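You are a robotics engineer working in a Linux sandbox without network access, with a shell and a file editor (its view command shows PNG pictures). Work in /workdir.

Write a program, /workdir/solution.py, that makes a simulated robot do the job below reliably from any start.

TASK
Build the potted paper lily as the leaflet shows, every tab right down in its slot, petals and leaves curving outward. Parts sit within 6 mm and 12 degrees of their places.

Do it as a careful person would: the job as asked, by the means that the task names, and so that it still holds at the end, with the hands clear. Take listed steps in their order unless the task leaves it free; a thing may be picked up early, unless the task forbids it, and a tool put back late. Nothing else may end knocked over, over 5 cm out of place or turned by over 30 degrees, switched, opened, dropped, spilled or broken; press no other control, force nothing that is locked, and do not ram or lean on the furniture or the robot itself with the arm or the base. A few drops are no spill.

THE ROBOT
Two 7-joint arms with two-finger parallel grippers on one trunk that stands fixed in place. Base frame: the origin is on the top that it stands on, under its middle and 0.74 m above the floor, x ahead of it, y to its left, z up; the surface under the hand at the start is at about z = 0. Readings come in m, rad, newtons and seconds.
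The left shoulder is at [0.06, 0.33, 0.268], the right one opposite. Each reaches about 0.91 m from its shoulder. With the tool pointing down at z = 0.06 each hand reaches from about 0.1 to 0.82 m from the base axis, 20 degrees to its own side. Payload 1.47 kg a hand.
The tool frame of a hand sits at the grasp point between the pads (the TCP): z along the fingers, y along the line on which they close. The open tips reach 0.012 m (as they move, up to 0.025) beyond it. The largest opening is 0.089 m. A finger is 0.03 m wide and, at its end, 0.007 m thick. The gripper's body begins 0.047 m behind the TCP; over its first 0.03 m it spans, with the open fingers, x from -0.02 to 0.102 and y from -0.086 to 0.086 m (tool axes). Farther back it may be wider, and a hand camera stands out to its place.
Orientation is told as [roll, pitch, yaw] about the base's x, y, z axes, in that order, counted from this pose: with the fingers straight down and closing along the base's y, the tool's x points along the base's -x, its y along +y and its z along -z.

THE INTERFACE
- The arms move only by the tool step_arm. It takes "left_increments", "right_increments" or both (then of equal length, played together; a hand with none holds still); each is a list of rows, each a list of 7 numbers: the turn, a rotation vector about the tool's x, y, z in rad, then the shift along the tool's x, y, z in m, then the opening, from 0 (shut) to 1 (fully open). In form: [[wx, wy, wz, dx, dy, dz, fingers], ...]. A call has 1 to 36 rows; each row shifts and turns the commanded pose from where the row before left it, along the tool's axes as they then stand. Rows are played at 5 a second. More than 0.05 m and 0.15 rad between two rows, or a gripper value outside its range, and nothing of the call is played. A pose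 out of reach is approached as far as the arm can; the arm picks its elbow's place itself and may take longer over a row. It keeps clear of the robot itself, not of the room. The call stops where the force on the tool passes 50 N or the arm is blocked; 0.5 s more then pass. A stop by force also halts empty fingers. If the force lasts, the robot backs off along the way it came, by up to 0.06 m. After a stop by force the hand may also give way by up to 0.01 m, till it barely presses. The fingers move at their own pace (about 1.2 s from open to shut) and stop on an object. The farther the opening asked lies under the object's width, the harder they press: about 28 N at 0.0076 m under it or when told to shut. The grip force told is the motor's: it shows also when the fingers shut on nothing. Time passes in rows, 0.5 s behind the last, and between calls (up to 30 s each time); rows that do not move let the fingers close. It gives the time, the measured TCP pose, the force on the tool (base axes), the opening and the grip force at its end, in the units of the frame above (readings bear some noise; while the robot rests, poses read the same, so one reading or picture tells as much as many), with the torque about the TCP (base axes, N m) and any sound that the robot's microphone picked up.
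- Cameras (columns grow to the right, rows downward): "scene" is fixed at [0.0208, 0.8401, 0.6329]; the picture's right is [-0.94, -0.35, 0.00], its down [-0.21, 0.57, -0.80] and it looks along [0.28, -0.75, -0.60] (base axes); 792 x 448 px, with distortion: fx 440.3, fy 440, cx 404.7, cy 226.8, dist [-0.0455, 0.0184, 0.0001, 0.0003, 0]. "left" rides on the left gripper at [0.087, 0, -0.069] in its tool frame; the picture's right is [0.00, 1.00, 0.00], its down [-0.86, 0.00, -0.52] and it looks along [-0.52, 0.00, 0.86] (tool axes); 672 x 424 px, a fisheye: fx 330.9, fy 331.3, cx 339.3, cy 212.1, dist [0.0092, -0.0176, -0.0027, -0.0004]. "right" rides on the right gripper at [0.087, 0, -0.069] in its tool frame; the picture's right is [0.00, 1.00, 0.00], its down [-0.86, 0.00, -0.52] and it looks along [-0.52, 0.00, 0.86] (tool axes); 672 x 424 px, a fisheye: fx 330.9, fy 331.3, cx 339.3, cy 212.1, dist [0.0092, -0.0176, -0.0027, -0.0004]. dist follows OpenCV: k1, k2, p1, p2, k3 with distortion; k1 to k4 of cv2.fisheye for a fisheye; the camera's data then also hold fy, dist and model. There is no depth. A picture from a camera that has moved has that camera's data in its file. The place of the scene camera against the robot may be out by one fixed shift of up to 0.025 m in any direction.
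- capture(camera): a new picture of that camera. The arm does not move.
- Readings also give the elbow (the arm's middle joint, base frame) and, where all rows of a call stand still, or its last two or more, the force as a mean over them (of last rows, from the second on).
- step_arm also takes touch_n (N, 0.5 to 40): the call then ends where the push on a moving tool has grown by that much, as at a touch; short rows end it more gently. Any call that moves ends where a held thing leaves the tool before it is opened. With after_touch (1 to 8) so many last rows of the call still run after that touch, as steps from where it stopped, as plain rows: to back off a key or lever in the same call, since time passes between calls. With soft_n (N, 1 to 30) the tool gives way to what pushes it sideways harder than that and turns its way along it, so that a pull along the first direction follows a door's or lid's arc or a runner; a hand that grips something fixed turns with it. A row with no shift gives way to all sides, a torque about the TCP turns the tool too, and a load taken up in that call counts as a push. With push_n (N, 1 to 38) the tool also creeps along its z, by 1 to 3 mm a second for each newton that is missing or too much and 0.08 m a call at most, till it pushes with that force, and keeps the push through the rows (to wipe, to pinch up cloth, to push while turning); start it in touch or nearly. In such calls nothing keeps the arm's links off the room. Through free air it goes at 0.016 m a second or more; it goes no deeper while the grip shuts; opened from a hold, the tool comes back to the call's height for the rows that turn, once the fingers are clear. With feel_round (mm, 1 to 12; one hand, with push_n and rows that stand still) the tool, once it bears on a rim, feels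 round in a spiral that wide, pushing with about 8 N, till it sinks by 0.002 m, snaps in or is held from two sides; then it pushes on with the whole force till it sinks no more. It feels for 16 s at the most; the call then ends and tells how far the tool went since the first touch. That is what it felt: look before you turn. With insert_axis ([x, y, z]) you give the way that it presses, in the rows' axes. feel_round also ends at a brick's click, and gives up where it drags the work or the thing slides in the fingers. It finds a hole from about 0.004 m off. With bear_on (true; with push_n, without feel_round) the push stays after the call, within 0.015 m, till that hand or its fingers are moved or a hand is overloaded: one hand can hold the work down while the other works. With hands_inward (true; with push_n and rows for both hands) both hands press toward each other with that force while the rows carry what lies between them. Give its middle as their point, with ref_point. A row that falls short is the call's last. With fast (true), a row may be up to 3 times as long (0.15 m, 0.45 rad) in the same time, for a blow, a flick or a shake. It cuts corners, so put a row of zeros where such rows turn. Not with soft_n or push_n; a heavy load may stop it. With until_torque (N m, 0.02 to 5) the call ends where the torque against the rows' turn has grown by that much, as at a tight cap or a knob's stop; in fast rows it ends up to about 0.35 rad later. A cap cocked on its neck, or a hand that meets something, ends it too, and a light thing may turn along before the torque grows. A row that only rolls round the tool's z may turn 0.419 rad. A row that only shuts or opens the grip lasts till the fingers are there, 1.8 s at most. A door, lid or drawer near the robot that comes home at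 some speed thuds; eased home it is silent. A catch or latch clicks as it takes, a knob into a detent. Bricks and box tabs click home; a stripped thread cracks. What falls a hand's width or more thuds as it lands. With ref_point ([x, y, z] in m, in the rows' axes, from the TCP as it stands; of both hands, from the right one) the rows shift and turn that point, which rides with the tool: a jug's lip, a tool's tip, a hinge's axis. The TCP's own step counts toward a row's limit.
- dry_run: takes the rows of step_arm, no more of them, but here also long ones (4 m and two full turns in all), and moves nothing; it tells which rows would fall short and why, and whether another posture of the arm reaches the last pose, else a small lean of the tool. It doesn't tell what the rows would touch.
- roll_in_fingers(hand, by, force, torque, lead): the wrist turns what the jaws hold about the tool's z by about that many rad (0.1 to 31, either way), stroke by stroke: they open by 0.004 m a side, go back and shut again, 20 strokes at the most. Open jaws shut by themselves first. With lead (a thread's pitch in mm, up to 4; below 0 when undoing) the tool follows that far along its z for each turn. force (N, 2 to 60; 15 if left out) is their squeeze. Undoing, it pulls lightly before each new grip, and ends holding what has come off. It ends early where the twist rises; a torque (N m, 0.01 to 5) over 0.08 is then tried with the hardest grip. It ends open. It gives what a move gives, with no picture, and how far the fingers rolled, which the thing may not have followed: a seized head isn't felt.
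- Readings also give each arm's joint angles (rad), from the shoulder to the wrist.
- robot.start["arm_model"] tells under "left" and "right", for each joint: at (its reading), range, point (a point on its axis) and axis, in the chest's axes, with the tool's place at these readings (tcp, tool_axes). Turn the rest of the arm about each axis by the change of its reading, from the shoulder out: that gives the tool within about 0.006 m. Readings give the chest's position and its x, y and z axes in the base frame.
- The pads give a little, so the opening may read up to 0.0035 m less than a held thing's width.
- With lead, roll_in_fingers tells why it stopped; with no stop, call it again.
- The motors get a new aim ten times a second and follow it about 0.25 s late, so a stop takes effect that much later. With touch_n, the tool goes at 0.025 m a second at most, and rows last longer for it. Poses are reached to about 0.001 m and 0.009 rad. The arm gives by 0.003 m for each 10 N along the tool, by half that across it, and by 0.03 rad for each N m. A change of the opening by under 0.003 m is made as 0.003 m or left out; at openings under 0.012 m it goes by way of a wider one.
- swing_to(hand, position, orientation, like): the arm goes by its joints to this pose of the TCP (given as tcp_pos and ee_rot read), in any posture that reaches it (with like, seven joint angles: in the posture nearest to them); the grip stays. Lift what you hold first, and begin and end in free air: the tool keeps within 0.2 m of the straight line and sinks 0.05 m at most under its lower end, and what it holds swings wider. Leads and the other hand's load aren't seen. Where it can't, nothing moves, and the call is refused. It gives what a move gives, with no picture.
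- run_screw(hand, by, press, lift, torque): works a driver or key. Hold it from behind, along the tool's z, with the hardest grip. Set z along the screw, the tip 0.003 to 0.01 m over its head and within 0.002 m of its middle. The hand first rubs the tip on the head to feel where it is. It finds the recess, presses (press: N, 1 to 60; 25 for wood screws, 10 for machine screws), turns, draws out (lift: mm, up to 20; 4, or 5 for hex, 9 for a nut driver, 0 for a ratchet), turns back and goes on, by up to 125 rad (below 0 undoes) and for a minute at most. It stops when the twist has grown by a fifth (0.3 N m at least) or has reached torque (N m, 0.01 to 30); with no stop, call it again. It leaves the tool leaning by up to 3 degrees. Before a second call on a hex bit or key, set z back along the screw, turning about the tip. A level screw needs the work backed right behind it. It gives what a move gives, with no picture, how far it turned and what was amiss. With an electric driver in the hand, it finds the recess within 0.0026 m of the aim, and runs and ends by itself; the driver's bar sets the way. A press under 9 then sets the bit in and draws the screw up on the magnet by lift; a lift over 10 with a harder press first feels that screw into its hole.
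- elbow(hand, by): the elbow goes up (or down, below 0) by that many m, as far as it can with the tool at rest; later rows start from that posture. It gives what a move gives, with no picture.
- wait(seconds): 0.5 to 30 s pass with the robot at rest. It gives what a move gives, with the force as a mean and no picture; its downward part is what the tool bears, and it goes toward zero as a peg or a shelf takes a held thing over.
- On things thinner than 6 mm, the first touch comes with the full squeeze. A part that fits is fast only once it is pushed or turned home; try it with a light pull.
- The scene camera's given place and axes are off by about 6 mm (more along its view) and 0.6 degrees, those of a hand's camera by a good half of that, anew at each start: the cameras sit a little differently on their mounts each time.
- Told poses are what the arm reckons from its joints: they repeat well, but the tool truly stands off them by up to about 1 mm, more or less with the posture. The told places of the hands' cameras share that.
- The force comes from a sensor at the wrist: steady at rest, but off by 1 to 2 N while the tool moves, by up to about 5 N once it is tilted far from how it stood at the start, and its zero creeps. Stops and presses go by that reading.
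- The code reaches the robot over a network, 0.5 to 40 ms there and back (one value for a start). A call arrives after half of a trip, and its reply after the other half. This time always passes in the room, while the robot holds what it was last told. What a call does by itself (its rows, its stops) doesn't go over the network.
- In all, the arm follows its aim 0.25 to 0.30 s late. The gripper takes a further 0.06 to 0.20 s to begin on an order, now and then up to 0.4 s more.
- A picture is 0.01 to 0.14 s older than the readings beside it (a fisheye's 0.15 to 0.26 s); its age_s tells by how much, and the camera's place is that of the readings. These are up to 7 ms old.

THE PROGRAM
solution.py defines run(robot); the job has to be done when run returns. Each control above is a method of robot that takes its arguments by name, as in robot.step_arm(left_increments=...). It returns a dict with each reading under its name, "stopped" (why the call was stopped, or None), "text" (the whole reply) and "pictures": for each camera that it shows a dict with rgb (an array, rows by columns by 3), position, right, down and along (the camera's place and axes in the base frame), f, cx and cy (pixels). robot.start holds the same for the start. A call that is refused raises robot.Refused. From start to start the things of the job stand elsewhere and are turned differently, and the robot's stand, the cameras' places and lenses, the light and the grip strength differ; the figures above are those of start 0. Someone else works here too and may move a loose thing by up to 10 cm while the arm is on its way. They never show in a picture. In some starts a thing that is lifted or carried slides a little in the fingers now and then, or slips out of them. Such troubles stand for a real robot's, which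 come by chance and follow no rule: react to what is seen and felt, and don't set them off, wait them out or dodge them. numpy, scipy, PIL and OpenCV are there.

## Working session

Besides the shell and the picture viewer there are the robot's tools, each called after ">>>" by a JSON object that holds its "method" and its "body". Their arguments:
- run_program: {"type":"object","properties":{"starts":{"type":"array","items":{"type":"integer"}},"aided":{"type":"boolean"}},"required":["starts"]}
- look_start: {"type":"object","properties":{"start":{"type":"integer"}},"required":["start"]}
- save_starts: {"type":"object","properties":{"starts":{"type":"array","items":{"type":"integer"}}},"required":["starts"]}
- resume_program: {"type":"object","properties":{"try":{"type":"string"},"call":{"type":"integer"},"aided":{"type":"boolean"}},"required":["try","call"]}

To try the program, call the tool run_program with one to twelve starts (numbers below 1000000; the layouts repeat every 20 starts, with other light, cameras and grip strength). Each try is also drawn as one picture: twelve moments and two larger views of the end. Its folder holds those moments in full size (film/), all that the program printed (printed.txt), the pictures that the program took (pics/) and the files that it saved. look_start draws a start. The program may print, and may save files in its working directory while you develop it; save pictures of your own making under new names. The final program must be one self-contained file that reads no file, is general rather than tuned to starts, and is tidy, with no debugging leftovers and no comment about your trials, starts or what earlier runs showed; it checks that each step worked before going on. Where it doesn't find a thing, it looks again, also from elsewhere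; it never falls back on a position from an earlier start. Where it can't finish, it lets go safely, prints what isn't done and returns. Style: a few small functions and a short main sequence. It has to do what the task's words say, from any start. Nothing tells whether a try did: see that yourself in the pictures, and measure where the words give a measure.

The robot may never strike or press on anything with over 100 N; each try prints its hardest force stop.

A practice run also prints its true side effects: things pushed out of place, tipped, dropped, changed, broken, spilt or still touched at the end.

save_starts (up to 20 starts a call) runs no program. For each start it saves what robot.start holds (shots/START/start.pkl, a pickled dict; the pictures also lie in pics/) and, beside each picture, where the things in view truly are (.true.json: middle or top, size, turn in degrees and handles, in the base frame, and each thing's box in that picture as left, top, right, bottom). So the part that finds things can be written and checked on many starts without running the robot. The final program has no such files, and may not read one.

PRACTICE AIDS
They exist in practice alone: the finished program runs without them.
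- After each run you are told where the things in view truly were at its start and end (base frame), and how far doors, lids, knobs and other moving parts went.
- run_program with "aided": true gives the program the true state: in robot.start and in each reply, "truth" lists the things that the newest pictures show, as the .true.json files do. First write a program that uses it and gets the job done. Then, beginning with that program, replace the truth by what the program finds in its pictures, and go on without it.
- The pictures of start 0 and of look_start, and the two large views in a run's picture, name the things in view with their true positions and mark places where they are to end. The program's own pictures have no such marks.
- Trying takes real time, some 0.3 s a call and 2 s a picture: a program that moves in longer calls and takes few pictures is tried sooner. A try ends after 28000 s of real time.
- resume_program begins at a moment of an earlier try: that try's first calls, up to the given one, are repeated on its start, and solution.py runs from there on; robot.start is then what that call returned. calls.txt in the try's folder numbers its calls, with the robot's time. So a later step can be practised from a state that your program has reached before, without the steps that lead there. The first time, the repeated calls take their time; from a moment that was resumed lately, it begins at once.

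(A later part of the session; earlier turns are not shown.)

```bash
cd /workdir; cat src/60_task.py; cat dev/t38.py dev/debug.py dev/brief.sh
```

```text
# ---------------------------------------------------------------- taking parts

BACK = shift(z=-0.035)


def plan_grip(arm, part, grips, beside=None, whim=0.0):
    """The best way for an arm to close in on a part with one of these grips and to lift it, or None."""
    if not grips:
        return None
    tools = part.frame @ np.array([grip.frame for grip in grips])
    lines = np.stack([tools @ shift(z=-0.055), tools @ shift(z=-0.025), tools, shift(z=0.025) @ tools], 1)
    costs = np.array([grip.cost for grip in grips]) + rng.uniform(0, whim, len(grips))
    return arm.plan(lines, [hand_spheres(grip.wide) for grip in grips], costs, part, beside)


def holds(arm):
    return arm.load is not None and arm.width > arm.opening + 0.8 * MM


def close_in(arm, part, grips, beside=None, whim=0.0):
    """Brings the open hand before a part, and plans the grip anew for as long as its picture differs much."""
    for _ in range(3):
        plan = plan_grip(arm, part, grips, beside, whim)
        if plan is None:
            raise Setback(f"the {arm.hand} hand cannot get at the {part.kind.name}")
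        arm.jaws(grips[plan.index].wide)
        arm.go(plan)
        refit(arm.room, part, arm.stereo())
        near = [grip for grip in grips if np.less(gap(part.frame @ grip.frame, plan.line[2]), (0.015, 16)).all()]
        plan = plan_grip(arm, part, near, beside)
        if plan and np.abs(plan.posture - arm.posture).max() < 0.5:
            return near[plan.index]
    raise Setback(f"the {part.kind.name} is not seen clearly enough")


def grasp(arm, part, grips, beside=None, whim=0.0):
    grip = close_in(arm, part, grips, beside, whim)
    tool, arm.opening = part.frame @ grip.frame, grip.wide
    arm.slide(tool @ shift(z=-0.045))
    arm.slide(tool @ shift(z=-0.03))
    try:
        arm.slide(tool, 2.5 * MM, touch_n=5)
    except Setback:
        arm.slide(arm.aim @ shift(z=-1.5 * MM))
    arrived, arm.grip = gap(arm.tool, tool)[0] < 4.5 * MM, grip
    if arrived:
        arm.jaws(grip.asked)
    if not (arrived and max(grip.asked + 0.8 * MM, grip.held - 6 * MM) < arm.width < grip.held + 4 * MM):
        release(arm)
        raise Setback(f"the {arm.hand} hand missed the {part.kind.name}")
    arm.load, arm.hold = part, inv(arm.tool) @ part.frame


def pick(arm, part, grips, whim):
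    grasp(take_turn(arm), part, grips, whim=whim)
    arm.slide(shift(z=0.018) @ arm.aim, 2 * MM)
    arm.slide(shift(z=0.012) @ arm.aim)
    if not holds(arm):
        raise Setback(f"the {part.kind.name} slipped from the {arm.hand} hand")


def release(arm):
    """Opens the hand and draws it back."""
    arm.load = None
    arm.jaws(arm.grip.wide)
    arm.slide(arm.aim @ BACK, 6 * MM)


def plan_meeting(giver, taker):
    """Where in the air one hand should hold its part so that the other can take it with a final grip."""
    part, room = giver.load, giver.room
    axes = twist(np.c_[np.zeros((1500, 3)), Rotation.random(1500, random_state=rng).as_rotvec()])
    frames = twist(np.c_[rng.uniform((0.15, -0.3, 0.12), (0.45, 0.3, 0.3), (1500, 3)), np.zeros((1500, 3))]) @ axes
    tools = {giver: frames @ inv(giver.hold), taker: frames @ part.kind.final[0].frame}
    costs = sum(1 - tool[:, :3, 2] @ unit([0.25, -0.7 * arm.side, -0.7]) for arm, tool in tools.items())
    costs += 3 * frames[:, 2, 3] + 10 * np.maximum(0, 0.17 - np.linalg.norm(frames[:, :2, 3] - room.pot[:2, 3], axis=1))
    found = []
    for k in np.argsort(costs)[:60]:
        offer = giver.plan([[tools[giver][k], tools[giver][k] @ BACK]], ignore=part, margin=0.02)
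        if offer:
            beside = giver.body(offer.posture, hand_spheres(giver.grip.wide))
            taking = plan_grip(taker, Part(part.kind, frames[k]), part.kind.final, beside)
            found += [(costs[k] + offer.cost + taking.cost, offer)] if taking else []
        if len(found) == 4:
            break
    return min(found, key=lambda pair: pair[0])[1] if found else None


def hand_over(giver, taker):
    part = giver.load
    giver.go(plan_meeting(giver, taker))
    if not holds(giver):
        raise Setback(f"the {part.kind.name} slipped from the {giver.hand} hand")
    grasp(taker, part, part.kind.final, giver.body(giver.posture, hand_spheres(giver.grip.wide)))
    release(giver)
    if not holds(taker):
        raise Setback(f"the {part.kind.name} slipped from the {taker.hand} hand")
    giver.park()


def lay_down(arm):
    """Lays the held part on a free spot, if it can be on one that both arms reach."""
    part, room, hand = arm.load, arm.room, arm.hand_shape()
    count = 600
    spins = np.c_[np.zeros((count, 3)), rng.normal(0, 0.45, (count, 2)), np.zeros(count)]
    yaws = np.c_[np.zeros((count, 5)), rng.uniform(-np.pi, np.pi, count)]
    frames = twist(yaws) @ twist(spins) @ DOWN @ arm.hold
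    spots = np.c_[rng.uniform((0.13, -0.4), (0.45, 0.4), (count, 2)), np.full(count, 0.05)]
    frames[:, :3, 3] = spots - frames[:, :3, :3] @ part.kind.shape.middle
    tools = frames @ inv(arm.hold)
    spheres = carried(tools, hand)
    tools[:, 2, 3] += 0.013 - (spheres[..., 2] - spheres[..., 3]).min(1)
    heights = carried(tools @ arm.hold, part.kind.shape.middle[None])[:, 0, 2]
    footprints = carried(frames, part.kind.shape.dots[::4]) * (1, 1, 0) + (0, 0, 0.06)
    crowding = np.maximum(0, 0.05 - room.distance(footprints, part).min(1)) + np.abs(spots[:, 1]) / 10
    crowding += np.maximum(0, 0.19 - cdist(spots[:, :2], [room.pot[:2, 3], (0, 0)])).sum(1) / 2
    lines = np.stack([tools @ shift(z=-0.05), tools @ shift(z=-0.025), tools], 1)
    plan = arm.plan(lines, hand, 60 * heights + 100 * crowding, part)
    arm.go(plan)
    with contextlib.suppress(Setback):
        arm.slide(plan.line[-1], 3 * MM, touch_n=4)
    release(arm)


# ---------------------------------------------------------------- setting parts

def plan_seat(arm, seat, hold, width):
    """The best way for an arm to bring a part that it holds like this into a seat, or None."""
    stages = [stage @ inv(hold) for stage in (seat.kind.hover, shift(z=0.025), shift(z=TAB), np.eye(4))]
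    stages.insert(3, stages[3] @ BACK)
    lines = [arm.room.pot @ seat.frame @ turn("z", angle) @ stages for angle in seat.kind.turns]
    return arm.plan(lines, hand_spheres(width), ignore=arm.load)


def side_view(arm):
    """The other hand's picture of the held part from the side, in a list that is empty if there is no room for it."""
    views, sides = [], np.add.outer(heading(arm.tool @ turn("z", 90)) + np.array([0, 180]), (-40, -20, 0, 20, 40))
    with contextlib.suppress(Setback):
        views.append(look(arm.other, [arm.load.middle], sides.ravel(), (25, 40), 0.2, beside=arm.body(arm.posture)))
    take_turn(arm)
    return views


def take_aim(arm, seat, both_cameras):
    """Hovers by the seat and gives the tool's pose at which the part would sit in it.

    Where one picture shows both the part and the hole, the camera's own errors cancel.
    """
    part, room = arm.load, arm.room
    for _ in range(3):
        plan = plan_seat(arm, seat, arm.hold, arm.grip.wide)
        if plan is None:
            raise Setback(f"the {arm.hand} hand cannot set the {seat.name} as it holds it")
        place = plan.line[-1] @ arm.hold
        if gap(arm.tool, plan.line[0])[0] < 0.06 and np.abs(plan.posture - arm.posture).max() < 0.4:
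            arm.slide(plan.line[0])
        else:
            arm.go(plan)
        view, before = arm.snap(), arm.hold
        refit(room, part, [view] + (side_view(arm) if both_cameras else []), least=0.4)
        arm.hold = inv(arm.tool) @ part.frame
        if np.less(gap(before, arm.hold), (6 * MM, 6)).all():
            break
    hole = spot_hole(view, place, seat.kind is STAMEN, 4 * MM)
    return (place if hole is None else pose(hole, place[:3, :3])) @ inv(arm.hold)


def lower(arm, seated):
    """Feels the part down its hole, giving way sideways where it rubs; tells if it went right down."""
    arm.slide(shift(z=TAB + 3 * MM) @ seated, 4 * MM, still=3)
    zero, place, rubs = arm.read("mean force"), np.array([0, 0, TAB + 1.5 * MM]), 0
    while rubs < 7:
        arm.slide(shift(*place) @ seated, still=3)
        force = arm.read("mean force") - zero
        if place[2] < -8 * MM:
            raise Setback(f"the {arm.load.kind.name} meets nothing")
        if place[2] < 3 * MM:
            if force[2] > 2.6:
                return True
            place += np.r_[np.clip(0.15 * force[:2], -0.3, 0.3), -1] * MM
        elif force[2] > arm.load.kind.rub:
            rubs += 1
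            place += np.r_[np.clip(0.45 * force[:2], -0.45, 0.45), -0.3 * (force[2] < 2 * arm.load.kind.rub)] * MM
        else:
            place += np.r_[0.2 * force[:2] * (np.abs(force[:2]) > 0.5), -0.8 if place[2] > 9.5 * MM else -1.5] * MM
    return False


def insert(arm, seat):
    """Sets the held part in its seat, aiming ever farther round the hole. The stamen hides its own tab from above."""
    part = arm.load
    aims = [(0, 0)] * 3 + [(1, angle) for angle in (0, 180, 90, 270)] + [(2, angle) for angle in range(0, 360, 60)]
    for count, (steps, angle) in enumerate(aims):
        offset = (turn("z", angle) @ shift(steps * part.kind.step))[:3, 3]
        seated = shift(*offset) @ take_aim(arm, seat, count > 1 or part.kind is STAMEN)
        arm.slide(shift(z=0.025) @ seated)
        try:
            if lower(arm, seated):
                break
        except Setback:
            arm.slide(shift(z=0.033) @ arm.aim, 3 * MM)
            raise
        arm.slide(shift(z=0.025 + seated[2, 3] - arm.aim[2, 3]) @ arm.aim, 3 * MM)
    else:
        raise Setback(f"the {seat.name} does not go in")
    release(arm)
    check_seat(arm, part, seat)


def sits(room, part, seat):
    """Tells by its pose whether a part is right down in a seat."""
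    local = inv(room.pot @ seat.frame) @ part.frame
    angle = min(gap(turn("z", angle), local)[1] for angle in seat.kind.turns)
    return np.linalg.norm(local[:3, 3]) < 6 * MM and local[2, 3] < 4 * MM and angle < 11


def check_seat(arm, part, seat):
    """Marks a part as seated once pictures from two or more sides show that it is."""
    views, place = [arm.snap()], arm.room.pot @ seat.frame
    for sides in ((-90, -60, 60, 90), (-100, -80, -45, -20), (20, 45, 80, 100)):
        with contextlib.suppress(Setback):
            views.append(look(arm, [place[:3, 3] + (0, 0, 0.03)], np.add(heading(place), sides), (40, 50, 65), 0.19))
            refit(arm.room, part, views, COLLAR)
            if sits(arm.room, part, seat):
                part.seat = seat
                return
    raise Setback(f"the {seat.name} does not sit right")


# ---------------------------------------------------------------- the job

def cost_of(plan):
    return 1000 if plan is None else plan.cost


def fetchings(arms, part):
    """For each arm, the cheapest way to get the part into its hand: its cost, the arm that picks, and the grips."""
    kind, ways = part.kind, {arm: [] for arm in arms}
    for grips in (kind.final, kind.passing, kind.others):
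        for picker in arms:
            cost = cost_of(plan_grip(picker, part, grips)) + 5 * part.snags.count((picker, grips))
            ways[picker].append((cost + (0 if grips is kind.final else 12), picker, grips))
            ways[picker.other].append((cost + (4 if grips is kind.passing else 12), picker, grips))
        if all(min(way[0] for way in ways[arm]) < 12 for arm in arms):
            break
    return {arm: min(ways[arm], key=lambda way: way[0]) for arm in arms}


def choose(arms, room, seat):
    """The part and the arm for a seat, chosen so that the later seats can be served too, and how to fetch the part."""
    parts = [part for part in room.parts if part.kind is seat.kind and not part.seat]
    if not parts:
        raise Setback(f"no {seat.kind.name} is to be seen")
    seats = [later for later in SEATS[SEATS.index(seat):] if later.kind is seat.kind][:len(parts)]
    setting = np.mean([[[cost_of(plan_seat(arm, later, inv(grip.frame), grip.wide)) for arm in arms] for later in seats]
                       for grip in seat.kind.final[:2]], 0)
    ways = [fetchings(arms, part) for part in parts]
    known = room.parts
    room.parts = known + [Part(later.kind, room.pot @ later.frame) for later in seats[:-1]]
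    hindered = [fetchings(arms, part) for part in parts] if len(seats) > 1 else ways
    room.parts = known
    now, last = (np.array([[way[arm][0] for arm in arms] for way in each]) for each in (ways, hindered))
    costs = setting[:, None] + now + np.linspace(0, 1, len(seats))[:, None, None] ** 0.5 * np.clip(last - now, 0, 30)
    index = linear_sum_assignment(costs.min(2))[1][0]
    arm = arms[costs[0, index].argmin()]
    return parts[index], arm, *ways[index][arm][1:]


def persist(tries, step, *arguments):
    """Takes a step anew after each setback, and gives what it gives."""
    for _ in range(tries - 1):
        try:
            return step(*arguments)
        except Setback as setback:
            print(f"Trying again: {setback}")
    return step(*arguments)


def free_hands(arms):
    """Lays down what the hands hold and takes them out of the way."""
    for arm in sorted(arms, key=holds):
        if holds(arm):
            persist(4, lay_down, arm)
        elif arm.load:
            arm.load.lost, arm.load = True, None
        with contextlib.suppress(Setback):
            persist(2, arm.park)


def fill(arms, room, seat, attempts):
    """One attempt to fill a seat; later ones begin by looking at everything anew."""
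    attempt = next(attempts)
    if attempt:
        free_hands(arms)
        survey(arms, room)
    part, setter, picker, grips = choose(arms, room, seat)
    part.snags.append((picker, grips))
    pick(picker, part, grips, 0.4 * attempt)
    if picker is not setter and grips is part.kind.passing:
        hand_over(picker, setter)
    elif picker is not setter or grips is not part.kind.final:
        raise Setback(f"the {part.kind.name} has to be laid where it can be taken better")
    insert(setter, seat)


def inspect(arms, room):
    """Looks at the flower from all round and frees the seats that have lost their part; petals hide the stamen."""
    views, head = [], room.pot[:3, 3] + (0, 0, HEAD_HEIGHT)
    for arm in arms:
        for azimuth in (45, 135):
            with contextlib.suppress(Setback):
                views.append(look(take_turn(arm), [head], arm.side * np.add(azimuth, (-20, 0, 20)), (40, 50, 60), 0.26))
    for part in (part for part in room.parts if part.seat and part.kind is not STAMEN and len(views) > 1):
        with contextlib.suppress(Setback):
            refit(room, part, views, COLLAR)
        if part.lost or not sits(room, part, part.seat):
            part.seat = None


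def empty_seats(room):
    return [seat for seat in SEATS if all(part.seat is not seat for part in room.parts)]


def run(robot):
    room, readings = Room(), dict(robot.start)
    arms = left, right = [Arm(robot, readings, room, hand) for hand in HANDS]
    left.other, right.other = right, left
    try:
        survey(arms, room, persist(3, get_bearings, arms, room))
        for first in (0, 1):
            for seat in empty_seats(room):
                persist(10, fill, arms, room, seat, itertools.count(first))
            inspect(arms, room)
            if not empty_seats(room):
                break
    except Setback as setback:
        print(f"Giving up: {setback}")
    with contextlib.suppress(Setback):
        free_hands(arms)
    missing = ", ".join(seat.name for seat in empty_seats(room))
    print(f"Not done: {missing}" if missing else "The lily is built.")
import warnings; warnings.simplefilter('ignore')
from lib import *
class Rb: pass
def setup(k):
    d=glob.glob(f'/workdir/runs/01[01]_start{k}')[0]; pot,board,parts,rests,mounts=pickle.load(open(d+'/room.pkl','rb'))
    rb=Rb(); rb.start=pickle.load(open(d+'/rec.pkl','rb')); rd=dict(rb.start); room=Room(); room.pot,room.board,room.site=pot,board,board
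    arms=l,rr=[Arm(rb,rd,room,h) for h in HANDS]; l.other,rr.other=rr,l
    return arms,room,rd,parts
if __name__=='__main__':
  for k in range(20):
    arms,room,rd,parts=setup(k); out=[]
    for a in arms:
        r=find_rest(a); out+=[a.hand[0], 'NONE' if r is a.rest else '', (a.chain.tool_pose(r)[0,:3,3]*1000).round(), r.round(1)]
    print(k,room.pot[:2,3],round(heading(room.site),1),*out)
# ---- dev only: records every call so that a run can be replayed offline
import pickle, time, traceback, sys
np.set_printoptions(precision=3, suppress=True, linewidth=200)
LOG = open('log.txt', 'w'); CASES = open('refits.pkl', 'wb')
def log(*a):
    print(*a, file=LOG); LOG.flush()
class Recorder:
    def __init__(s, robot):
        s.robot, s.start, s.Refused, s.file, s.n, s.truth = robot, robot.start, robot.Refused, open('rec.pkl', 'wb'), 0, []
        s.save(robot.start)
    def save(s, x):
        if isinstance(x, dict) and x.get('pictures'):
            x = dict(x); x['pictures'] = {k: dict(p, rgb=cv2.imencode('.png', p['rgb'])[1]) for k, p in x['pictures'].items()}
        pickle.dump(x, s.file); s.file.flush()
    def __getattr__(s, name):
        def f(**kw):
            s.n += 1
            try: r = getattr(s.robot, name)(**kw)
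            except s.Refused as e:
                s.save((name, kw)); s.save(str(e)); log(s.n, name, 'REFUSED', kw.get('hand'), np.round(kw.get('like', 0), 2)); raise
            for line in r.get('text', '').split('\n'):
                if 'leant' in line or 'other arm' in line: log('!! SETBACK CONTACT', line); print('CONTACT', s.n, line[:120])
            s.save((name, kw)); s.save(r); s.truth = r.get('truth', s.truth)
            h = kw.get('hand') or ('left' if 'left_increments' in kw else 'right' if 'right_increments' in kw else None)
            if h and h + '_tcp_pos' in r:
                q = np.array(r[h + '_joint angles'])
                log(s.n, r['clock'], name[:5], h[0], np.array(r[h + '_tcp_pos']) * 1000, 'q', q.round(2), 'F', r.get(h + '_mean force', r[h + '_wrist_force']), 'w', r[h + '_width'], r[h + '_grasp_force'],
                    ('dq %.3f' % np.abs(q - kw['like']).max()) if 'like' in kw else '', r['stopped'] or '', r.get('sound') or '')
            elif name == 'capture': log(s.n, 'capture', kw['camera'])
            return r
        return f
def _tile(view, shape, frame, size=300):
    p = view.outline(shape, frame)[1]
    if len(p) < 2: return np.zeros((size, size, 3), np.uint8)
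    m = (p.min(0) + p.max(0)) / 2; z = size / ((p.max(0) - p.min(0)).max() + 40); A = np.array([[z, 0, size / 2 - z * m[0]], [0, z, size / 2 - z * m[1]]])
    im = cv2.warpAffine((255 * (view.image[:, :, ::-1] / 255.) ** .7).astype(np.uint8), A, (size, size), flags=cv2.INTER_CUBIC)
    for u in p[::2] * z + A[:, 2]: cv2.circle(im, tuple(np.round(u).astype(int)), 1, (255, 255, 0), -1)
    return im
REC = [None]; TILES = []
_refit, _run, _best_fit, _spot_hole, _vi, _sits, _choose, _survey, _lower, _grasp, _lay = refit, run, best_fit, spot_hole, View.__init__, sits, choose, survey, lower, grasp, lay_down
LAST = []
def _view_init(s, p, m):
    _vi(s, p, m); s.raw = (dict({k: v for k, v in p.items() if k != 'rgb'}, png=cv2.imencode('.png', p['rgb'])[1]), m)
View.__init__ = _view_init
def best_fit(trials, least):
    def wrap(t):
        def g():
            r = t(); LAST.append(r[1].round(2)); return r
        return g
    return _best_fit([wrap(t) for t in trials], least)
def refit(room, part, views, *a, **k):
    before = part.frame; LAST.clear(); ok = 'FAIL'; who = sys._getframe(1).f_code.co_name
    try:
        _refit(room, part, views, *a, **k); ok = ''
    finally:
        pickle.dump(dict(kind=part.kind.name, prior=before, views=[(*v.raw, np.packbits(v.hidden)) for v in views], truth=REC[0].truth, n=REC[0].n, pot=room.pot, who=who), CASES); CASES.flush()
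        d = untwist(inv(before) @ part.frame)
        log('   refit', len(TILES), who, part.kind.name, *LAST, 'truth', truth_error(part), 'moved', (d[:3] * 1000).round(1), np.degrees(d[3:]).round(1), ok)
        for v in views:
            t = _tile(v, part.kind.shape, part.frame, 200); cv2.putText(t, f'{len(TILES)} c{REC[0].n} {ok}', (4, 16), 0, .5, (255, 255, 255), 2); TILES.append(t)
        T = TILES + [0 * t] * (-len(TILES) % 9)
        cv2.imwrite('tiles.png', np.vstack([np.hstack(T[i:i + 9]) for i in range(0, len(T), 9)]))
def truth_error(part):
    v = part.kind.shape.vertices; c = apply(part.frame, (v.min(0) + v.max(0)) / 2 if part.kind is not STAMEN else (0, 0, .0355))
    T = [t for t in REC[0].truth if part.kind.name in t['name']]
    if not T: return None
    t = min(T, key=lambda t: np.linalg.norm(t['centre'] - c))
    return np.r_[(c - t['centre']) * 1000, np.degrees(np.arccos(part.frame[2, 2])) - t['tilt']].round(1)
def spot_hole(view, frame, is_round, reach):
    r = _spot_hole(view, frame, is_round, reach)
    if reach > 2.6 * MM: log('   hole', None if r is None else apply(inv(frame), r)[:2] * 1000)
    return r
def sits(room, part, seat):
    d = untwist(inv(room.pot @ seat.frame) @ part.frame); r = _sits(room, part, seat)
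    log('   seat', seat.name, (d[:3] * 1000).round(1), np.degrees(d[3:]).round(1), r); return r
def choose(arms, room, seat):
    r = part, setter, picker, grips = _choose(arms, room, seat)
    log('chosen', seat.name, part.middle, 'set', setter.hand, 'pick', picker.hand, 'final' if grips is part.kind.final else 'passing' if grips is part.kind.passing else 'others'); return r
def survey(arms, room, *a):
    _survey(arms, room, *a); log('surveyed', len(room.parts), *(p.kind.name[:2] + str((p.middle * 1000).round().astype(int)) for p in room.parts if not p.seat))
def lower(arm, seated):
    r = _lower(arm, seated); log('   lowered', r, ((arm.tool[:3, 3] - seated[:3, 3]) * 1000).round(1)); return r
def grasp(arm, part, *a, **k):
    _grasp(arm, part, *a, **k); log('   grasped', arm.hand, part.kind.name, 'at', (apply(arm.grip.frame, (0, 0, .022)) * 1000).round(), 'w', arm.width)
_cal, _fb = calibrate, follow_board
def calibrate(arm, views, pot):
    r = _cal(arm, views, pot); t = [t['centre'] for t in REC[0].truth if 'pot' in t['name']]
    log('calibrated', arm.hand, (untwist(arm.mount)[:3] * 1000).round(1), 'pot err', t and ((r[:2, 3] - t[0][:2]) * 1000).round(1), len(views)); return r
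def follow_board(room, views):
    b = room.board; log('   board', np.round(gap(fit_board(views, b), b), 4)); _fb(room, views)
    if room.board is not b: log('!! SETBACK board moved')
def lay_down(arm):
    p = arm.load; _lay(arm); log('   laid', p.kind.name, p.middle)
_init = Setback.__init__
def _logged(s, *a):
    _init(s, *a)
    if 'was refused' not in a[0]: log('!! SETBACK', *a)
Setback.__init__ = _logged
def run(robot):
    REC[0] = Recorder(robot); t = time.time()
    _run(REC[0]); print('real', round(time.time() - t), 'calls', REC[0].n)
#!/bin/bash
grep "SETBACK\|chosen\|surveyed\|laid\|FAIL\|lowered False\|seat .*False\|hole None\|stopped" /workdir/runs/$1/log.txt | grep -v "^[0-9]* [0-9.]* s.*touch" | cut -c1-${2:-170}
```

```bash
cd /workdir; cat src/10_shapes.py src/20_vision.py
```

```text
# ---------------------------------------------------------------- the kit

ORANGE, GREEN, PALE, WOOD, MAT = range(5)


def loft(rings, colour):
    """A closed mesh (vertices, faces, the vertices' colours) over rings of points."""
    rings = np.array(rings, float)
    size = rings.shape[1]
    ends = rings[[0, -1]].mean(1, keepdims=True).repeat(size, 1)
    vertices = np.concatenate([ends[:1], rings, ends[1:]]).reshape(-1, 3)
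    a = np.arange(len(vertices) - size)
    b = a - a % size + (a + 1) % size
    return vertices, np.vstack([np.c_[a, b, b + size], np.c_[a, b + size, a + size]]), np.full(len(vertices), colour)


def block(thickness, width, bottom, top):
    corners = np.array([(1, 1), (-1, 1), (-1, -1), (1, -1)]) * (thickness / 2, width / 2)
    return loft([np.c_[corners, np.full(4, z)] * MM for z in np.linspace(bottom, top, 4)], GREEN)


def rod(heights, radii, colour, frame=np.eye(4), sides=12):
    around = np.arange(sides) * 2 * np.pi / sides
    return loft([apply(frame, np.c_[r * np.cos(around), r * np.sin(around), np.full(sides, z)] * MM)
                 for z, r in zip(heights, radii)], colour)


def blade(length, slopes, widths, cup, colour, frame):
    """A paper blade that arches toward +x; its slopes and half widths are given at even steps."""
    along = np.linspace(0, 1, 28)
    slope, half = (CubicSpline(np.linspace(0, 1, len(v)), v)(along)[:, None] for v in (np.radians(slopes), widths))
    steps = (slope[1:] + slope[:-1]) / 2
    x, z = (np.vstack([[0], np.cumsum(f(steps), 0)]) * length / len(steps) for f in (np.sin, np.cos))
    across = np.array([-1, -0.5, 0, 0.5, 1, 1, 0.5, 0, -0.5, -1])
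    rise = cup * half * across ** 2 + np.repeat([0.2, -0.2], 5)
    rings = np.stack([x - rise * np.cos(slope), half * across, z + rise * np.sin(slope)], -1)
    return loft(apply(frame, rings * MM), colour)


class Shape:
    """A mesh, and points spread evenly over it."""

    def __init__(self, meshes):
        offsets = np.cumsum([0] + [len(mesh[0]) for mesh in meshes])
        self.vertices = np.vstack([mesh[0] for mesh in meshes])
        self.faces = np.vstack([mesh[1] + offset for mesh, offset in zip(meshes, offsets)])
        self.colours = np.concatenate([mesh[2] for mesh in meshes])
        a, b, c = self.vertices[self.faces].swapaxes(0, 1)
        normals = np.cross(b - a, c - a)
        areas = np.cumsum(np.linalg.norm(normals, axis=1))
        picked = np.searchsorted(areas, (np.arange(160) + 0.5) / 160 * areas[-1])
        self.dots, self.normals = ((a + b + c) / 3)[picked], unit(normals[picked])
        self.dot_colours = self.colours[self.faces[picked, 0]]
        self.middle = self.dots.mean(0)
        cloud = np.vstack([self.vertices, (a + b + c) / 3])
        self.cloud = cloud[np.unique(np.round(cloud / (2.5 * MM)), axis=0, return_index=True)[1]]
        self.tree = cKDTree(self.cloud)


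@dataclass(eq=False)
class Grip:
    """A way to hold a part: the tool's pose in the part's frame, and the jaws' openings before and in the hold."""
    frame: np.ndarray
    wide: float
    held: float
    asked: float
    cost: float


def grip(point, axes, depth, wide, held, asked, cost):
    """A grip at a point of the part, with the finger tips reaching so deep beyond it."""
    return Grip(shift(*np.multiply(point, MM)) @ axes @ shift(z=depth * MM - finger_tip(held * MM)),
                wide * MM, held * MM, asked * MM, cost)


def stem_grips(height):
    """Grips on the faces of a flat stem, from its end or from either side; the camera is best on the tab's side."""
    ways = itertools.product(range(-105, 106, 15), (90, -90), (0, -12, 12), (4, 1), (18, 13))
    return [grip((0, 0, height - 0.04 * abs(slant)), turn("z", tip) @ turn("x", slant) @ turn("z", roll), depth,
                 wide, 5, 0, abs(tip) / 30 + (4 - depth) / 4 + (18 - wide) / 20 + 0.5 * (slant * roll > 0))
            for slant, roll, tip, depth, wide in ways]


def stem_edge_grips():
    """Grips on the edges of the leaf spray's stem, from behind it, from its end or from under the leaves."""
    ways = itertools.product(range(-45, 166, 15), (180, 0), (3, 8), (4, 2))
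    return [grip((0, 0, height), turn("y", slant) @ shift(9 * MM * ramp(slant, 105, 165)) @ turn("z", roll), depth,
                 24, 13.3, 5, 1.5 + (4 - depth) / 4)
            for slant, roll, height, depth in ways]


def blade_grips(x, z, slope):
    """Grips on the faces of a blade, over either edge."""
    ways = itertools.product((-120, -105, -90, -75, -60, 60, 75, 90, 105, 120), (90, -90), (0, -12, 12), (8, 2))
    return [grip((x, 0, z), turn("y", slope) @ turn("z", tip) @ turn("x", slant) @ turn("z", roll), depth, 26, 7, 0,
                 2 + abs(tip) / 30 + (8 - depth) / 8 + abs(abs(slant) - 90) / 60)
            for slant, roll, tip, depth in ways]


@dataclass(eq=False)
class Kind:
    """A kind of part. Final grips allow setting it in its seat; the others serve only to move it.

    Held at hover, a pose in the frame of its seat, it lets the hand's camera see the hole.
    A force over rub (N) on its way down means that its tab has met the hole's rim; then it is tried a step aside.
    """
    name: str
    shape: Shape
    colour: int
    turns: list
    hover: np.ndarray
    rub: float
    step: float
    final: list
    others: list

    def passing(self):
        """The grips that leave room for the other hand's final grip."""
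        taker = np.vstack([carried(self.final[0].frame @ shift(z=z), hand_spheres(self.final[0].wide)) for z in (-0.03, 0)])
        return [grip for grip in self.others if len(self.turns) == 1
                and sphere_gap(carried(grip.frame, hand_spheres(grip.wide)), taker) > 0.012]


def finger_tip(width):
    """How far the finger tips reach beyond the TCP at this opening."""
    return np.sqrt(0.055 ** 2 - (width / 2 - 0.009) ** 2) - 0.030


def leaf(length, slopes, side):
    return blade(length, slopes, (4.7, 7.2, 8.45, 8.3, 7, 3.95, 0.6), 0.29, GREEN,
                 shift(0.6 * MM, 0, 15 * MM) @ turn("z", side))


def filament(angle):
    frame = turn("z", angle) @ shift(3.3 * MM, 0, 38.4 * MM) @ turn("y", 14.7)
    return [rod((0, 28.2), (1.2, 1), PALE, frame, 5), rod((28.2, 40.8), (2.35, 2.35), ORANGE, frame, 6)]


def stamen_grips(height, leans, held):
    """Grips across the stamen from all round; rolled by 180 degrees, the camera is on the anthers' side."""
    ways = itertools.product(leans, (180, 0), range(0, 360, 15), (5, 2), (11, 5))
    return [grip((0, 0, height), turn("z", side) @ turn("y", 90 + lean) @ turn("z", roll), depth, held + spare, held,
                 held - 13, abs(lean - leans[0]) / 40 + (180 - roll) / 120 + (5 - depth) / 3 + (11 - spare) / 12)
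            for lean, roll, side, depth, spare in ways]


TAB, COLLAR = 14 * MM, 8 * MM
PETAL = Kind("petal", Shape([block(3.6, 9.8, -13.8, 0), block(5, 12, 0, 7.8),
                             blade(109.2, (3.8, 31.1, 56.7, 85.8, 153.2),
                                   (6.4, 8.3, 11.6, 14.5, 17.1, 17.3, 15.1, 9.1, 0.5), 0.24, ORANGE,
                                   shift(0.8 * MM, 0, 7.8 * MM))]), ORANGE, [0],
             shift(0.035, 0, 0.025) @ turn("y", 6), 0.8, 0.9 * MM,
             [grip((38, 0, 61), turn("y", 180 + lean), 12, 47, 35, 30, abs(lean) / 20) for lean in (0, 10)],
             stem_grips(2) + blade_grips(5, 29, 26) + blade_grips(24, 53, 55) + blade_grips(46, 63, 78))
SPRAY = Kind("leaf spray", Shape([block(3.6, 9.8, -14, 0), block(5, 13.3, 0, 16),
                                  leaf(94, (38.9, 58.6, 81.6, 109.1, 117.2), 0),
                                  *(leaf(81.4, (36, 55.9, 81.5, 111.7, 122.4), side) for side in (30.2, -30.2))]),
             GREEN, [0], shift(0.015, 0, 0.035) @ turn("y", 6), 0.55, 0.9 * MM,
             [grip((54, 0, 25), DOWN, 9, 85, 70, 63, 0)], stem_grips(3) + stem_edge_grips())
STAMEN = Kind("stamen bunch", Shape([rod((-14.5, -13.8, -12, 0, 0, 7, 19, 34, 47.5, 49.5, 78),
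                                         (0.6, 2.1, 2.95, 2.95, 6, 6.75, 6.85, 6.4, 6.4, 2, 1.5), PALE),
                                     *(mesh for angle in range(0, 360, 60) for mesh in filament(angle))]),
              PALE, range(0, 360, 15), shift(z=0.032), 1.3, 2.2 * MM, stamen_grips(28, (15, 0, 30), 13),
              stamen_grips(4, (0, -20, 20), 13) + stamen_grips(70, (0, -20, 20), 30))


@dataclass(eq=False)
class Seat:
    """A part's place, in the frame of the pot: z up from the table, x toward the slot in the soil."""
    name: str
    kind: Kind
    frame: np.ndarray


HEAD_HEIGHT = 0.121
SEATS = [Seat("leaf spray", SPRAY, shift(0.0375, 0, 0.065)), Seat("stamen bunch", STAMEN, shift(z=HEAD_HEIGHT)),
         *(Seat(f"petal at {angle} degrees", PETAL, turn("z", angle) @ shift(0.0185, 0, HEAD_HEIGHT))
           for angle in (0, 120, 240, 60, 180, 300))]
# ---------------------------------------------------------------- pictures

def colour_maps(image):
    """How surely each pixel shows a petal, green paper, the stamen, wood or the board's mat."""
    total = image.sum(2) + 4
    r, g, b = image.transpose(2, 0, 1) / total
    tests = [(ramp(r - b, 0.2, 0.4), ramp(r - g, 0.08, 0.18)),
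             (ramp(g - b, 0.25, 0.4), ramp(g - r, 0.08, 0.16)),
             (ramp(g - b, 0.1, 0.17), ramp(g - r, -0.04, 0), ramp(r - b, 0.04, 0.12), ramp(g - r, 0.17, 0.11)),
             (ramp(r - g, 0, 0.025), ramp(r - b, 0.05, 0.1), ramp(r - b, 0.45, 0.35), ramp(g, 0.4, 0.38)),
             (ramp(g - r, 0.05, 0.11), ramp(g - b, 0.33, 0.25), ramp(g - b, 0.02, 0.05))]
    return np.array([np.min(test, 0) * ramp(total, 15, 35) for test in tests])


def sample(image, pixels):
    pixels = pixels.astype(np.float32)
    return cv2.remap(image, pixels[..., 0], pixels[..., 1], cv2.INTER_LINEAR, borderMode=cv2.BORDER_REPLICATE)


class View:
    """A fisheye picture with its camera, its colour maps and the pixels hidden by things already known."""

    def __init__(self, picture, mount):
        axes = Rotation.from_matrix(np.array([picture["right"], picture["down"], picture["along"]]).T)
        self.told = pose(picture["position"], axes.as_matrix())
        self.frame = self.told @ mount
        self.focal = np.array([picture["f"], picture["fy"]])
        self.centre = np.array([picture["cx"], picture["cy"]])
        self.lens = np.r_[picture["dist"][::-1], 1]
        self.image = cv2.GaussianBlur(picture["rgb"].astype(np.float32), (0, 0), 0.6)
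        self.size = np.array(self.image.shape[1::-1])
        self.maps = colour_maps(self.image)
        self.hidden = np.zeros(self.image.shape[:2], bool)

    @property
    def eye(self):
        return self.frame[:3, 3]

    def project(self, points):
        local = (points - self.eye) @ self.frame[:3, :3]
        aside = np.hypot(local[..., 0], local[..., 1]) + 1e-12
        angle = np.arctan2(aside, local[..., 2])
        bent = np.minimum(angle, 1.3)
        return local[..., :2] * (angle * np.polyval(self.lens, bent ** 2) / aside)[..., None] * self.focal + self.centre

    def rays(self, pixels):
        flat = (pixels - self.centre) / self.focal
        angle = radius = np.linalg.norm(flat, axis=-1, keepdims=True) + 1e-12
        for _ in range(5):
            angle = radius / np.polyval(self.lens, np.minimum(angle, 1.3) ** 2)
        return np.concatenate([flat * np.sin(angle) / radius, np.cos(angle)], -1) @ self.frame[:3, :3].T

    def at_height(self, pixels, z):
        rays = self.rays(pixels)
        return self.eye + rays * ((z - self.eye[2]) / np.minimum(rays[..., 2:], -0.01))

    def within(self, pixels, border=3):
        return ((pixels > border) & (pixels < self.size - 1 - border)).all(-1)

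    def shows(self, point):
        pixel = self.project(point)
        return self.within(pixel, 15) and not self.hidden[int(pixel[1]), int(pixel[0])]

    def silhouette(self, shape, frame, scale=1):
        pixels = self.project(apply(frame, shape.vertices))
        mask = np.zeros(self.size[::-1] * scale, np.uint8)
        corners = pixels[shape.faces]
        a, b = corners[:, 1] - corners[:, 0], corners[:, 2] - corners[:, 0]
        facing = shape.faces[a[:, 0] * b[:, 1] - a[:, 1] * b[:, 0] > 1e-9]
        triangles = np.round(((pixels[facing] + 0.5) * scale - 0.5) * 16).astype(np.int32)
        for triangle, colour in zip(triangles, shape.colours[facing[:, 0]].tolist()):
            cv2.fillConvexPoly(mask, triangle, 1 + colour, 8, 4)
        return mask, pixels, facing

    def outline(self, shape, frame, buried=-1.0):
        """Points on a shape's outline (in its own frame), their pixels, outward normals and colours."""
        mask, pixels, facing = self.silhouette(shape, frame, 3)
        edges = np.vstack([facing[:, [0, 1]], facing[:, [1, 2]], facing[:, [2, 0]]])
        edges = edges[~np.isin(edges @ (len(pixels), 1), edges @ (1, len(pixels)))]
        lengths = np.linalg.norm(pixels[edges[:, 1]] - pixels[edges[:, 0]], axis=1)
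        marks = np.arange(1, lengths.sum(), max(2.5, lengths.sum() / 700))
        which = np.searchsorted(np.cumsum(lengths), marks)
        share = ((np.cumsum(lengths)[which] - marks) / lengths[which])[:, None]
        a, b = edges[which].T
        points = shape.vertices[a] * share + shape.vertices[b] * (1 - share)
        spots, normals = self.project(apply(frame, points)), unit(pixels[b] - pixels[a])[:, ::-1] * (1, -1)
        free = self.within(spots, 5) & (points[:, 2] > buried)
        for out in (0.8, 2):
            column, row = np.clip(np.round((spots + normals * out) * 3 + 1), 0, self.size * 3 - 1).astype(int).T
            free &= (mask[row, column] == 0) | (mask[row, column] > 1) & (shape.colours[a] == ORANGE)
        return points[free], spots[free], normals[free], shape.colours[a[free]]

    def edges(self, spots, normals, colours, reach):
        """How far out along each normal that colour ends, and whether such an edge was found."""
        steps = np.arange(-reach - 3, reach + 3.1, 0.5)
        track = spots[:, None] + normals[:, None] * steps[:, None]
        inside = np.choose(colours[:, None], [sample(layer, track) for layer in self.maps[:3]])
        shades = sample(self.image, track)
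        contrast = np.linalg.norm(shades[:, 8:-4] - shades[:, 4:-8], axis=2)
        light = shades.sum(2) + 1
        beyond = inside[:, 12:] * ramp(np.maximum(light[:, 10:-2], light[:, 12:]) / light[:, 2:-10], 0.55, 0.85)
        drop = np.maximum(inside[:, 1:-11], inside[:, 4:-8]) - beyond
        peaks = (contrast[:, 1:-1] >= np.maximum(contrast[:, :-2], contrast[:, 2:])) & (drop[:, 1:-1] > 0.4)
        merit = peaks * contrast[:, 1:-1] * np.exp(-(steps[7:-7] / reach) ** 2)
        rows, best = np.arange(len(spots)), merit.argmax(1)
        before, at, after = (contrast[rows, best + k] for k in range(3))
        return steps[7 + best] + 0.25 * (before - after) / np.minimum(before - 2 * at + after, -1e-6), merit.any(1)

    def hide(self, mask):
        self.hidden |= mask > 0

    def hide_spheres(self, spheres):
        mask = np.zeros(self.hidden.shape, np.uint8)
        radii = self.focal[0] * spheres[:, 3] / np.linalg.norm(spheres[:, :3] - self.eye, axis=1)
        for pixel, radius in zip(self.project(spheres[:, :3]), radii):
            cv2.circle(mask, np.round(pixel).astype(int), int(1.15 * radius + 2), 1, -1)
        self.hide(mask & (self.maps[:3].max(0) < 0.3))

    def hide_shape(self, shape, frame):
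        self.hide(cv2.dilate(self.silhouette(shape, frame)[0], np.ones((5, 5), np.uint8)))


def refine(shape, frame, views, buried=-1.0):
    """The pose near this one in which a shape's outline fits the pictures, and the share that fits in each.

    Up to the height that is buried, the shape is left out.
    """
    pivot, moved = shift(*shape.middle), np.zeros(6)
    stiffness = np.diag(np.repeat([200.0, 10.0], 3) ** 2)
    for reach in (11, 8, 7, 6, 4, 3, 2, 2):
        rows, shares = [np.zeros((0, 8))], np.zeros(len(views))
        for index, view in enumerate(views):
            points, spots, normals, colours = view.outline(shape, frame, buried)
            if len(points) < 15:
                continue
            miss, found = view.edges(spots, normals, colours, reach + 0.5)
            shown = found | (sample(view.hidden.astype(np.float32), spots[None])[0] == 0) & (points[:, 2] > 0)
            shares[index] = (found & (np.abs(miss) < 1.3)).sum() / max(shown.sum(), 0.55 * len(points), 20)
            nudged = [view.project(apply(frame @ pivot @ nudge @ inv(pivot), points)) for nudge in twist(np.eye(6) * 1e-5)]
            slopes = ((np.array(nudged) - spots) * normals).sum(2).T / 1e-5
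            rows.append(np.c_[slopes, miss, np.where(points[:, 2] < 8 * MM, 3, 1)][found])
        rows, step = np.vstack(rows), np.zeros(6)
        slopes, misses, weights = rows[:, :6], rows[:, 6], rows[:, 7]
        for _ in range(4):
            weighted = slopes.T * weights / (1 + ((misses - slopes @ step) / (0.3 * reach)) ** 2)
            step = np.linalg.solve(weighted @ slopes + stiffness, weighted @ misses - stiffness @ moved)
        frame, moved = frame @ pivot @ twist(step) @ inv(pivot), moved + step
    return frame, shares


def cover(shape, frames, views, layers):
    """For each pose, how much more of the shape falls on its own colours than beside them."""
    total = np.zeros(len(frames))
    dots = (shape.dots - shape.middle) @ frames[:, :3, :3].swapaxes(1, 2) + frames[:, None, :3, 3]
    for view, layer in zip(views, layers):
        toward = np.einsum("nab,na->nb", frames[:, :3, :3], unit(view.eye - frames[:, :3, 3]))
        column, row = np.clip(view.project(dots) + 0.5, 0, view.size - 1).astype(int).transpose(2, 0, 1)
        total += (np.maximum(toward @ shape.normals.T, 0.05) * layer[shape.dot_colours, row, column]).sum(1)
    return total


def evidence(view, spread):
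    """Maps that are positive on each colour, negative beside it and zero where nothing is seen."""
    layers = [cv2.GaussianBlur(cv2.dilate(layer * ~view.hidden, np.ones((spread, spread))), (0, 0), spread / 2)
              for layer in view.maps[:3]]
    return (np.array(layers) - 0.45) * np.pad(~view.hidden[1:-1, 1:-1], 1)


def recognise(shape, views, place, like=None, buried=-1.0):
    """Seeks the pose of a shape near a place, in any attitude or in one like the given; gives what refine gives."""
    spins = Rotation.random(2500, random_state=rng).as_rotvec() if like is None else rng.normal(0, 0.25, (2500, 3))
    frames = shift(*place) @ twist(np.c_[rng.normal(0, 4 * MM, (2500, 3)), spins])
    frames = frames[:, None] if like is None else frames[:, None] @ pose(axes=like[:3, :3])
    for keep, size, spread in zip((60, 50, 40, 30, 20, 12, 8), (1, 0.8, 0.6, 0.45, 0.3, 0.2, 0.12), (7, 5, 5, 3, 3, 3, 1)):
        scores = cover(shape, frames.reshape(-1, 4, 4), views, [evidence(view, spread) for view in views])
        scores = scores.reshape(frames.shape[:2])
        best = np.argsort(-scores.max(1))[:keep]
        leaders = frames[best, scores.argmax(1)[best]]
        noise = rng.normal(0, size, (900 // keep, 6)) * np.repeat([6 * MM, 0.2], 3)
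        frames = leaders[:, None] @ twist(np.vstack([np.zeros(6), noise]))
    distinct = [a for count, a in enumerate(leaders) if all(gap(a, b)[1] > 25 for b in leaders[:count])]
    fits = [refine(shape, frame @ shift(*-shape.middle), views, buried) for frame in distinct[:4]]
    return max(fits, key=lambda fit: fit[1].sum())


def clusters(views, colour, points):
    """Places, the likeliest first, at which all the views that see them show this colour."""
    votes = []
    for view in views:
        pixels = view.project(points)
        column, row = np.clip(pixels + 0.5, 0, view.size - 1).astype(int).T
        layer = cv2.dilate(view.maps[colour] * ~view.hidden, np.ones((5, 5)))
        votes.append(np.where(view.within(pixels) & ~view.hidden[row, column], np.sign(layer[row, column] - 0.6), 0))
    ayes, noes = (np.array(votes) > 0).sum(0), (np.array(votes) < 0).sum(0)
    points = points[ayes >= 2 + 2 * noes]
    while len(points) > 5:
        tree = cKDTree(points)
        densest = points[tree.query_ball_point(points, 0.025, return_length=True).argmax()]
        near = np.linalg.norm(points - densest, axis=1) < 0.045
        if near.sum() < 6:
            break
        yield points[near].mean(0)
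        points = points[~near]


def plan_view(view, frame, half, pitch):
    """The picture as it lies on the xy plane of a frame: its green channel, and how surely that is green paper."""
    x, y = np.meshgrid(*(np.arange(-round(h / pitch), round(h / pitch) + 1) * pitch for h in half))
    pixels = view.project(apply(frame, np.stack([x, y, 0 * x], -1)))
    return sample(view.image[..., 1], pixels), sample(view.maps[GREEN], pixels) * view.within(pixels)


def pattern(holes, half, pitch):
    """How these holes look from above: light, with the holes dark."""
    x, y = np.meshgrid(*(np.arange(-round(h / pitch), round(h / pitch) + 1) * pitch for h in half))
    points, light = np.stack([x, y, 0 * x], -1), np.ones(x.shape)
    for frame, is_round in holes:
        local = np.abs(apply(inv(frame), points)[..., :2])
        outside = np.linalg.norm(local, axis=-1) - 3.1 * MM if is_round else (local - (2.1 * MM, 5.1 * MM)).max(-1)
        light = np.minimum(light, ramp(outside, -0.7 * MM, 0.7 * MM))
    return light.astype(np.float32)


def spot_hole(view, frame, is_round, reach):
    """Where the hole expected at this pose truly is, or None if it is not seen there."""
    pitch, half = 0.1 * MM, np.array([4.6, 4.6] if is_round else [3.6, 6.6]) * MM
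    if not view.within(view.project(frame[:3, 3]), 12):
        return None
    shades = plan_view(view, frame, half + reach, pitch)[0]
    match = cv2.matchTemplate(shades, pattern([(np.eye(4), is_round)], half, pitch), cv2.TM_CCOEFF_NORMED)
    _, score, _, best = cv2.minMaxLoc(match)
    offset = (np.array(best) - (np.array(match.shape[::-1]) - 1) / 2) * pitch
    return apply(frame, np.r_[offset, 0]) if score > 0.8 and np.abs(offset).max() < reach - pitch else None


def spot_head(view, centre, half):
    """The pose of the pot as its head shows it, but for sixths of a turn; None if the head is not seen."""
    pitch, found = 0.8 * MM, []
    shades, green = plan_view(view, shift(*centre, HEAD_HEIGHT), half, pitch)
    green = cv2.blur(green, (41, 41))[25:-25, 25:-25]
    for angle in range(0, 60, 5):
        holes = [(turn("z", angle) @ seat.frame, seat.kind is STAMEN) for seat in SEATS[1:]]
        match = cv2.matchTemplate(shades, pattern(holes, (0.02, 0.02), pitch), cv2.TM_CCOEFF_NORMED) * (green > 0.6)
        _, score, _, best = cv2.minMaxLoc(match)
        offset = (np.array(best) - (np.array(match.shape[::-1]) - 1) / 2) * pitch
        found.append((score, shift(*(centre + offset)) @ turn("z", angle)))
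    score, frame = max(found, key=lambda pair: pair[0])
    return frame if score > 0.55 else None
```

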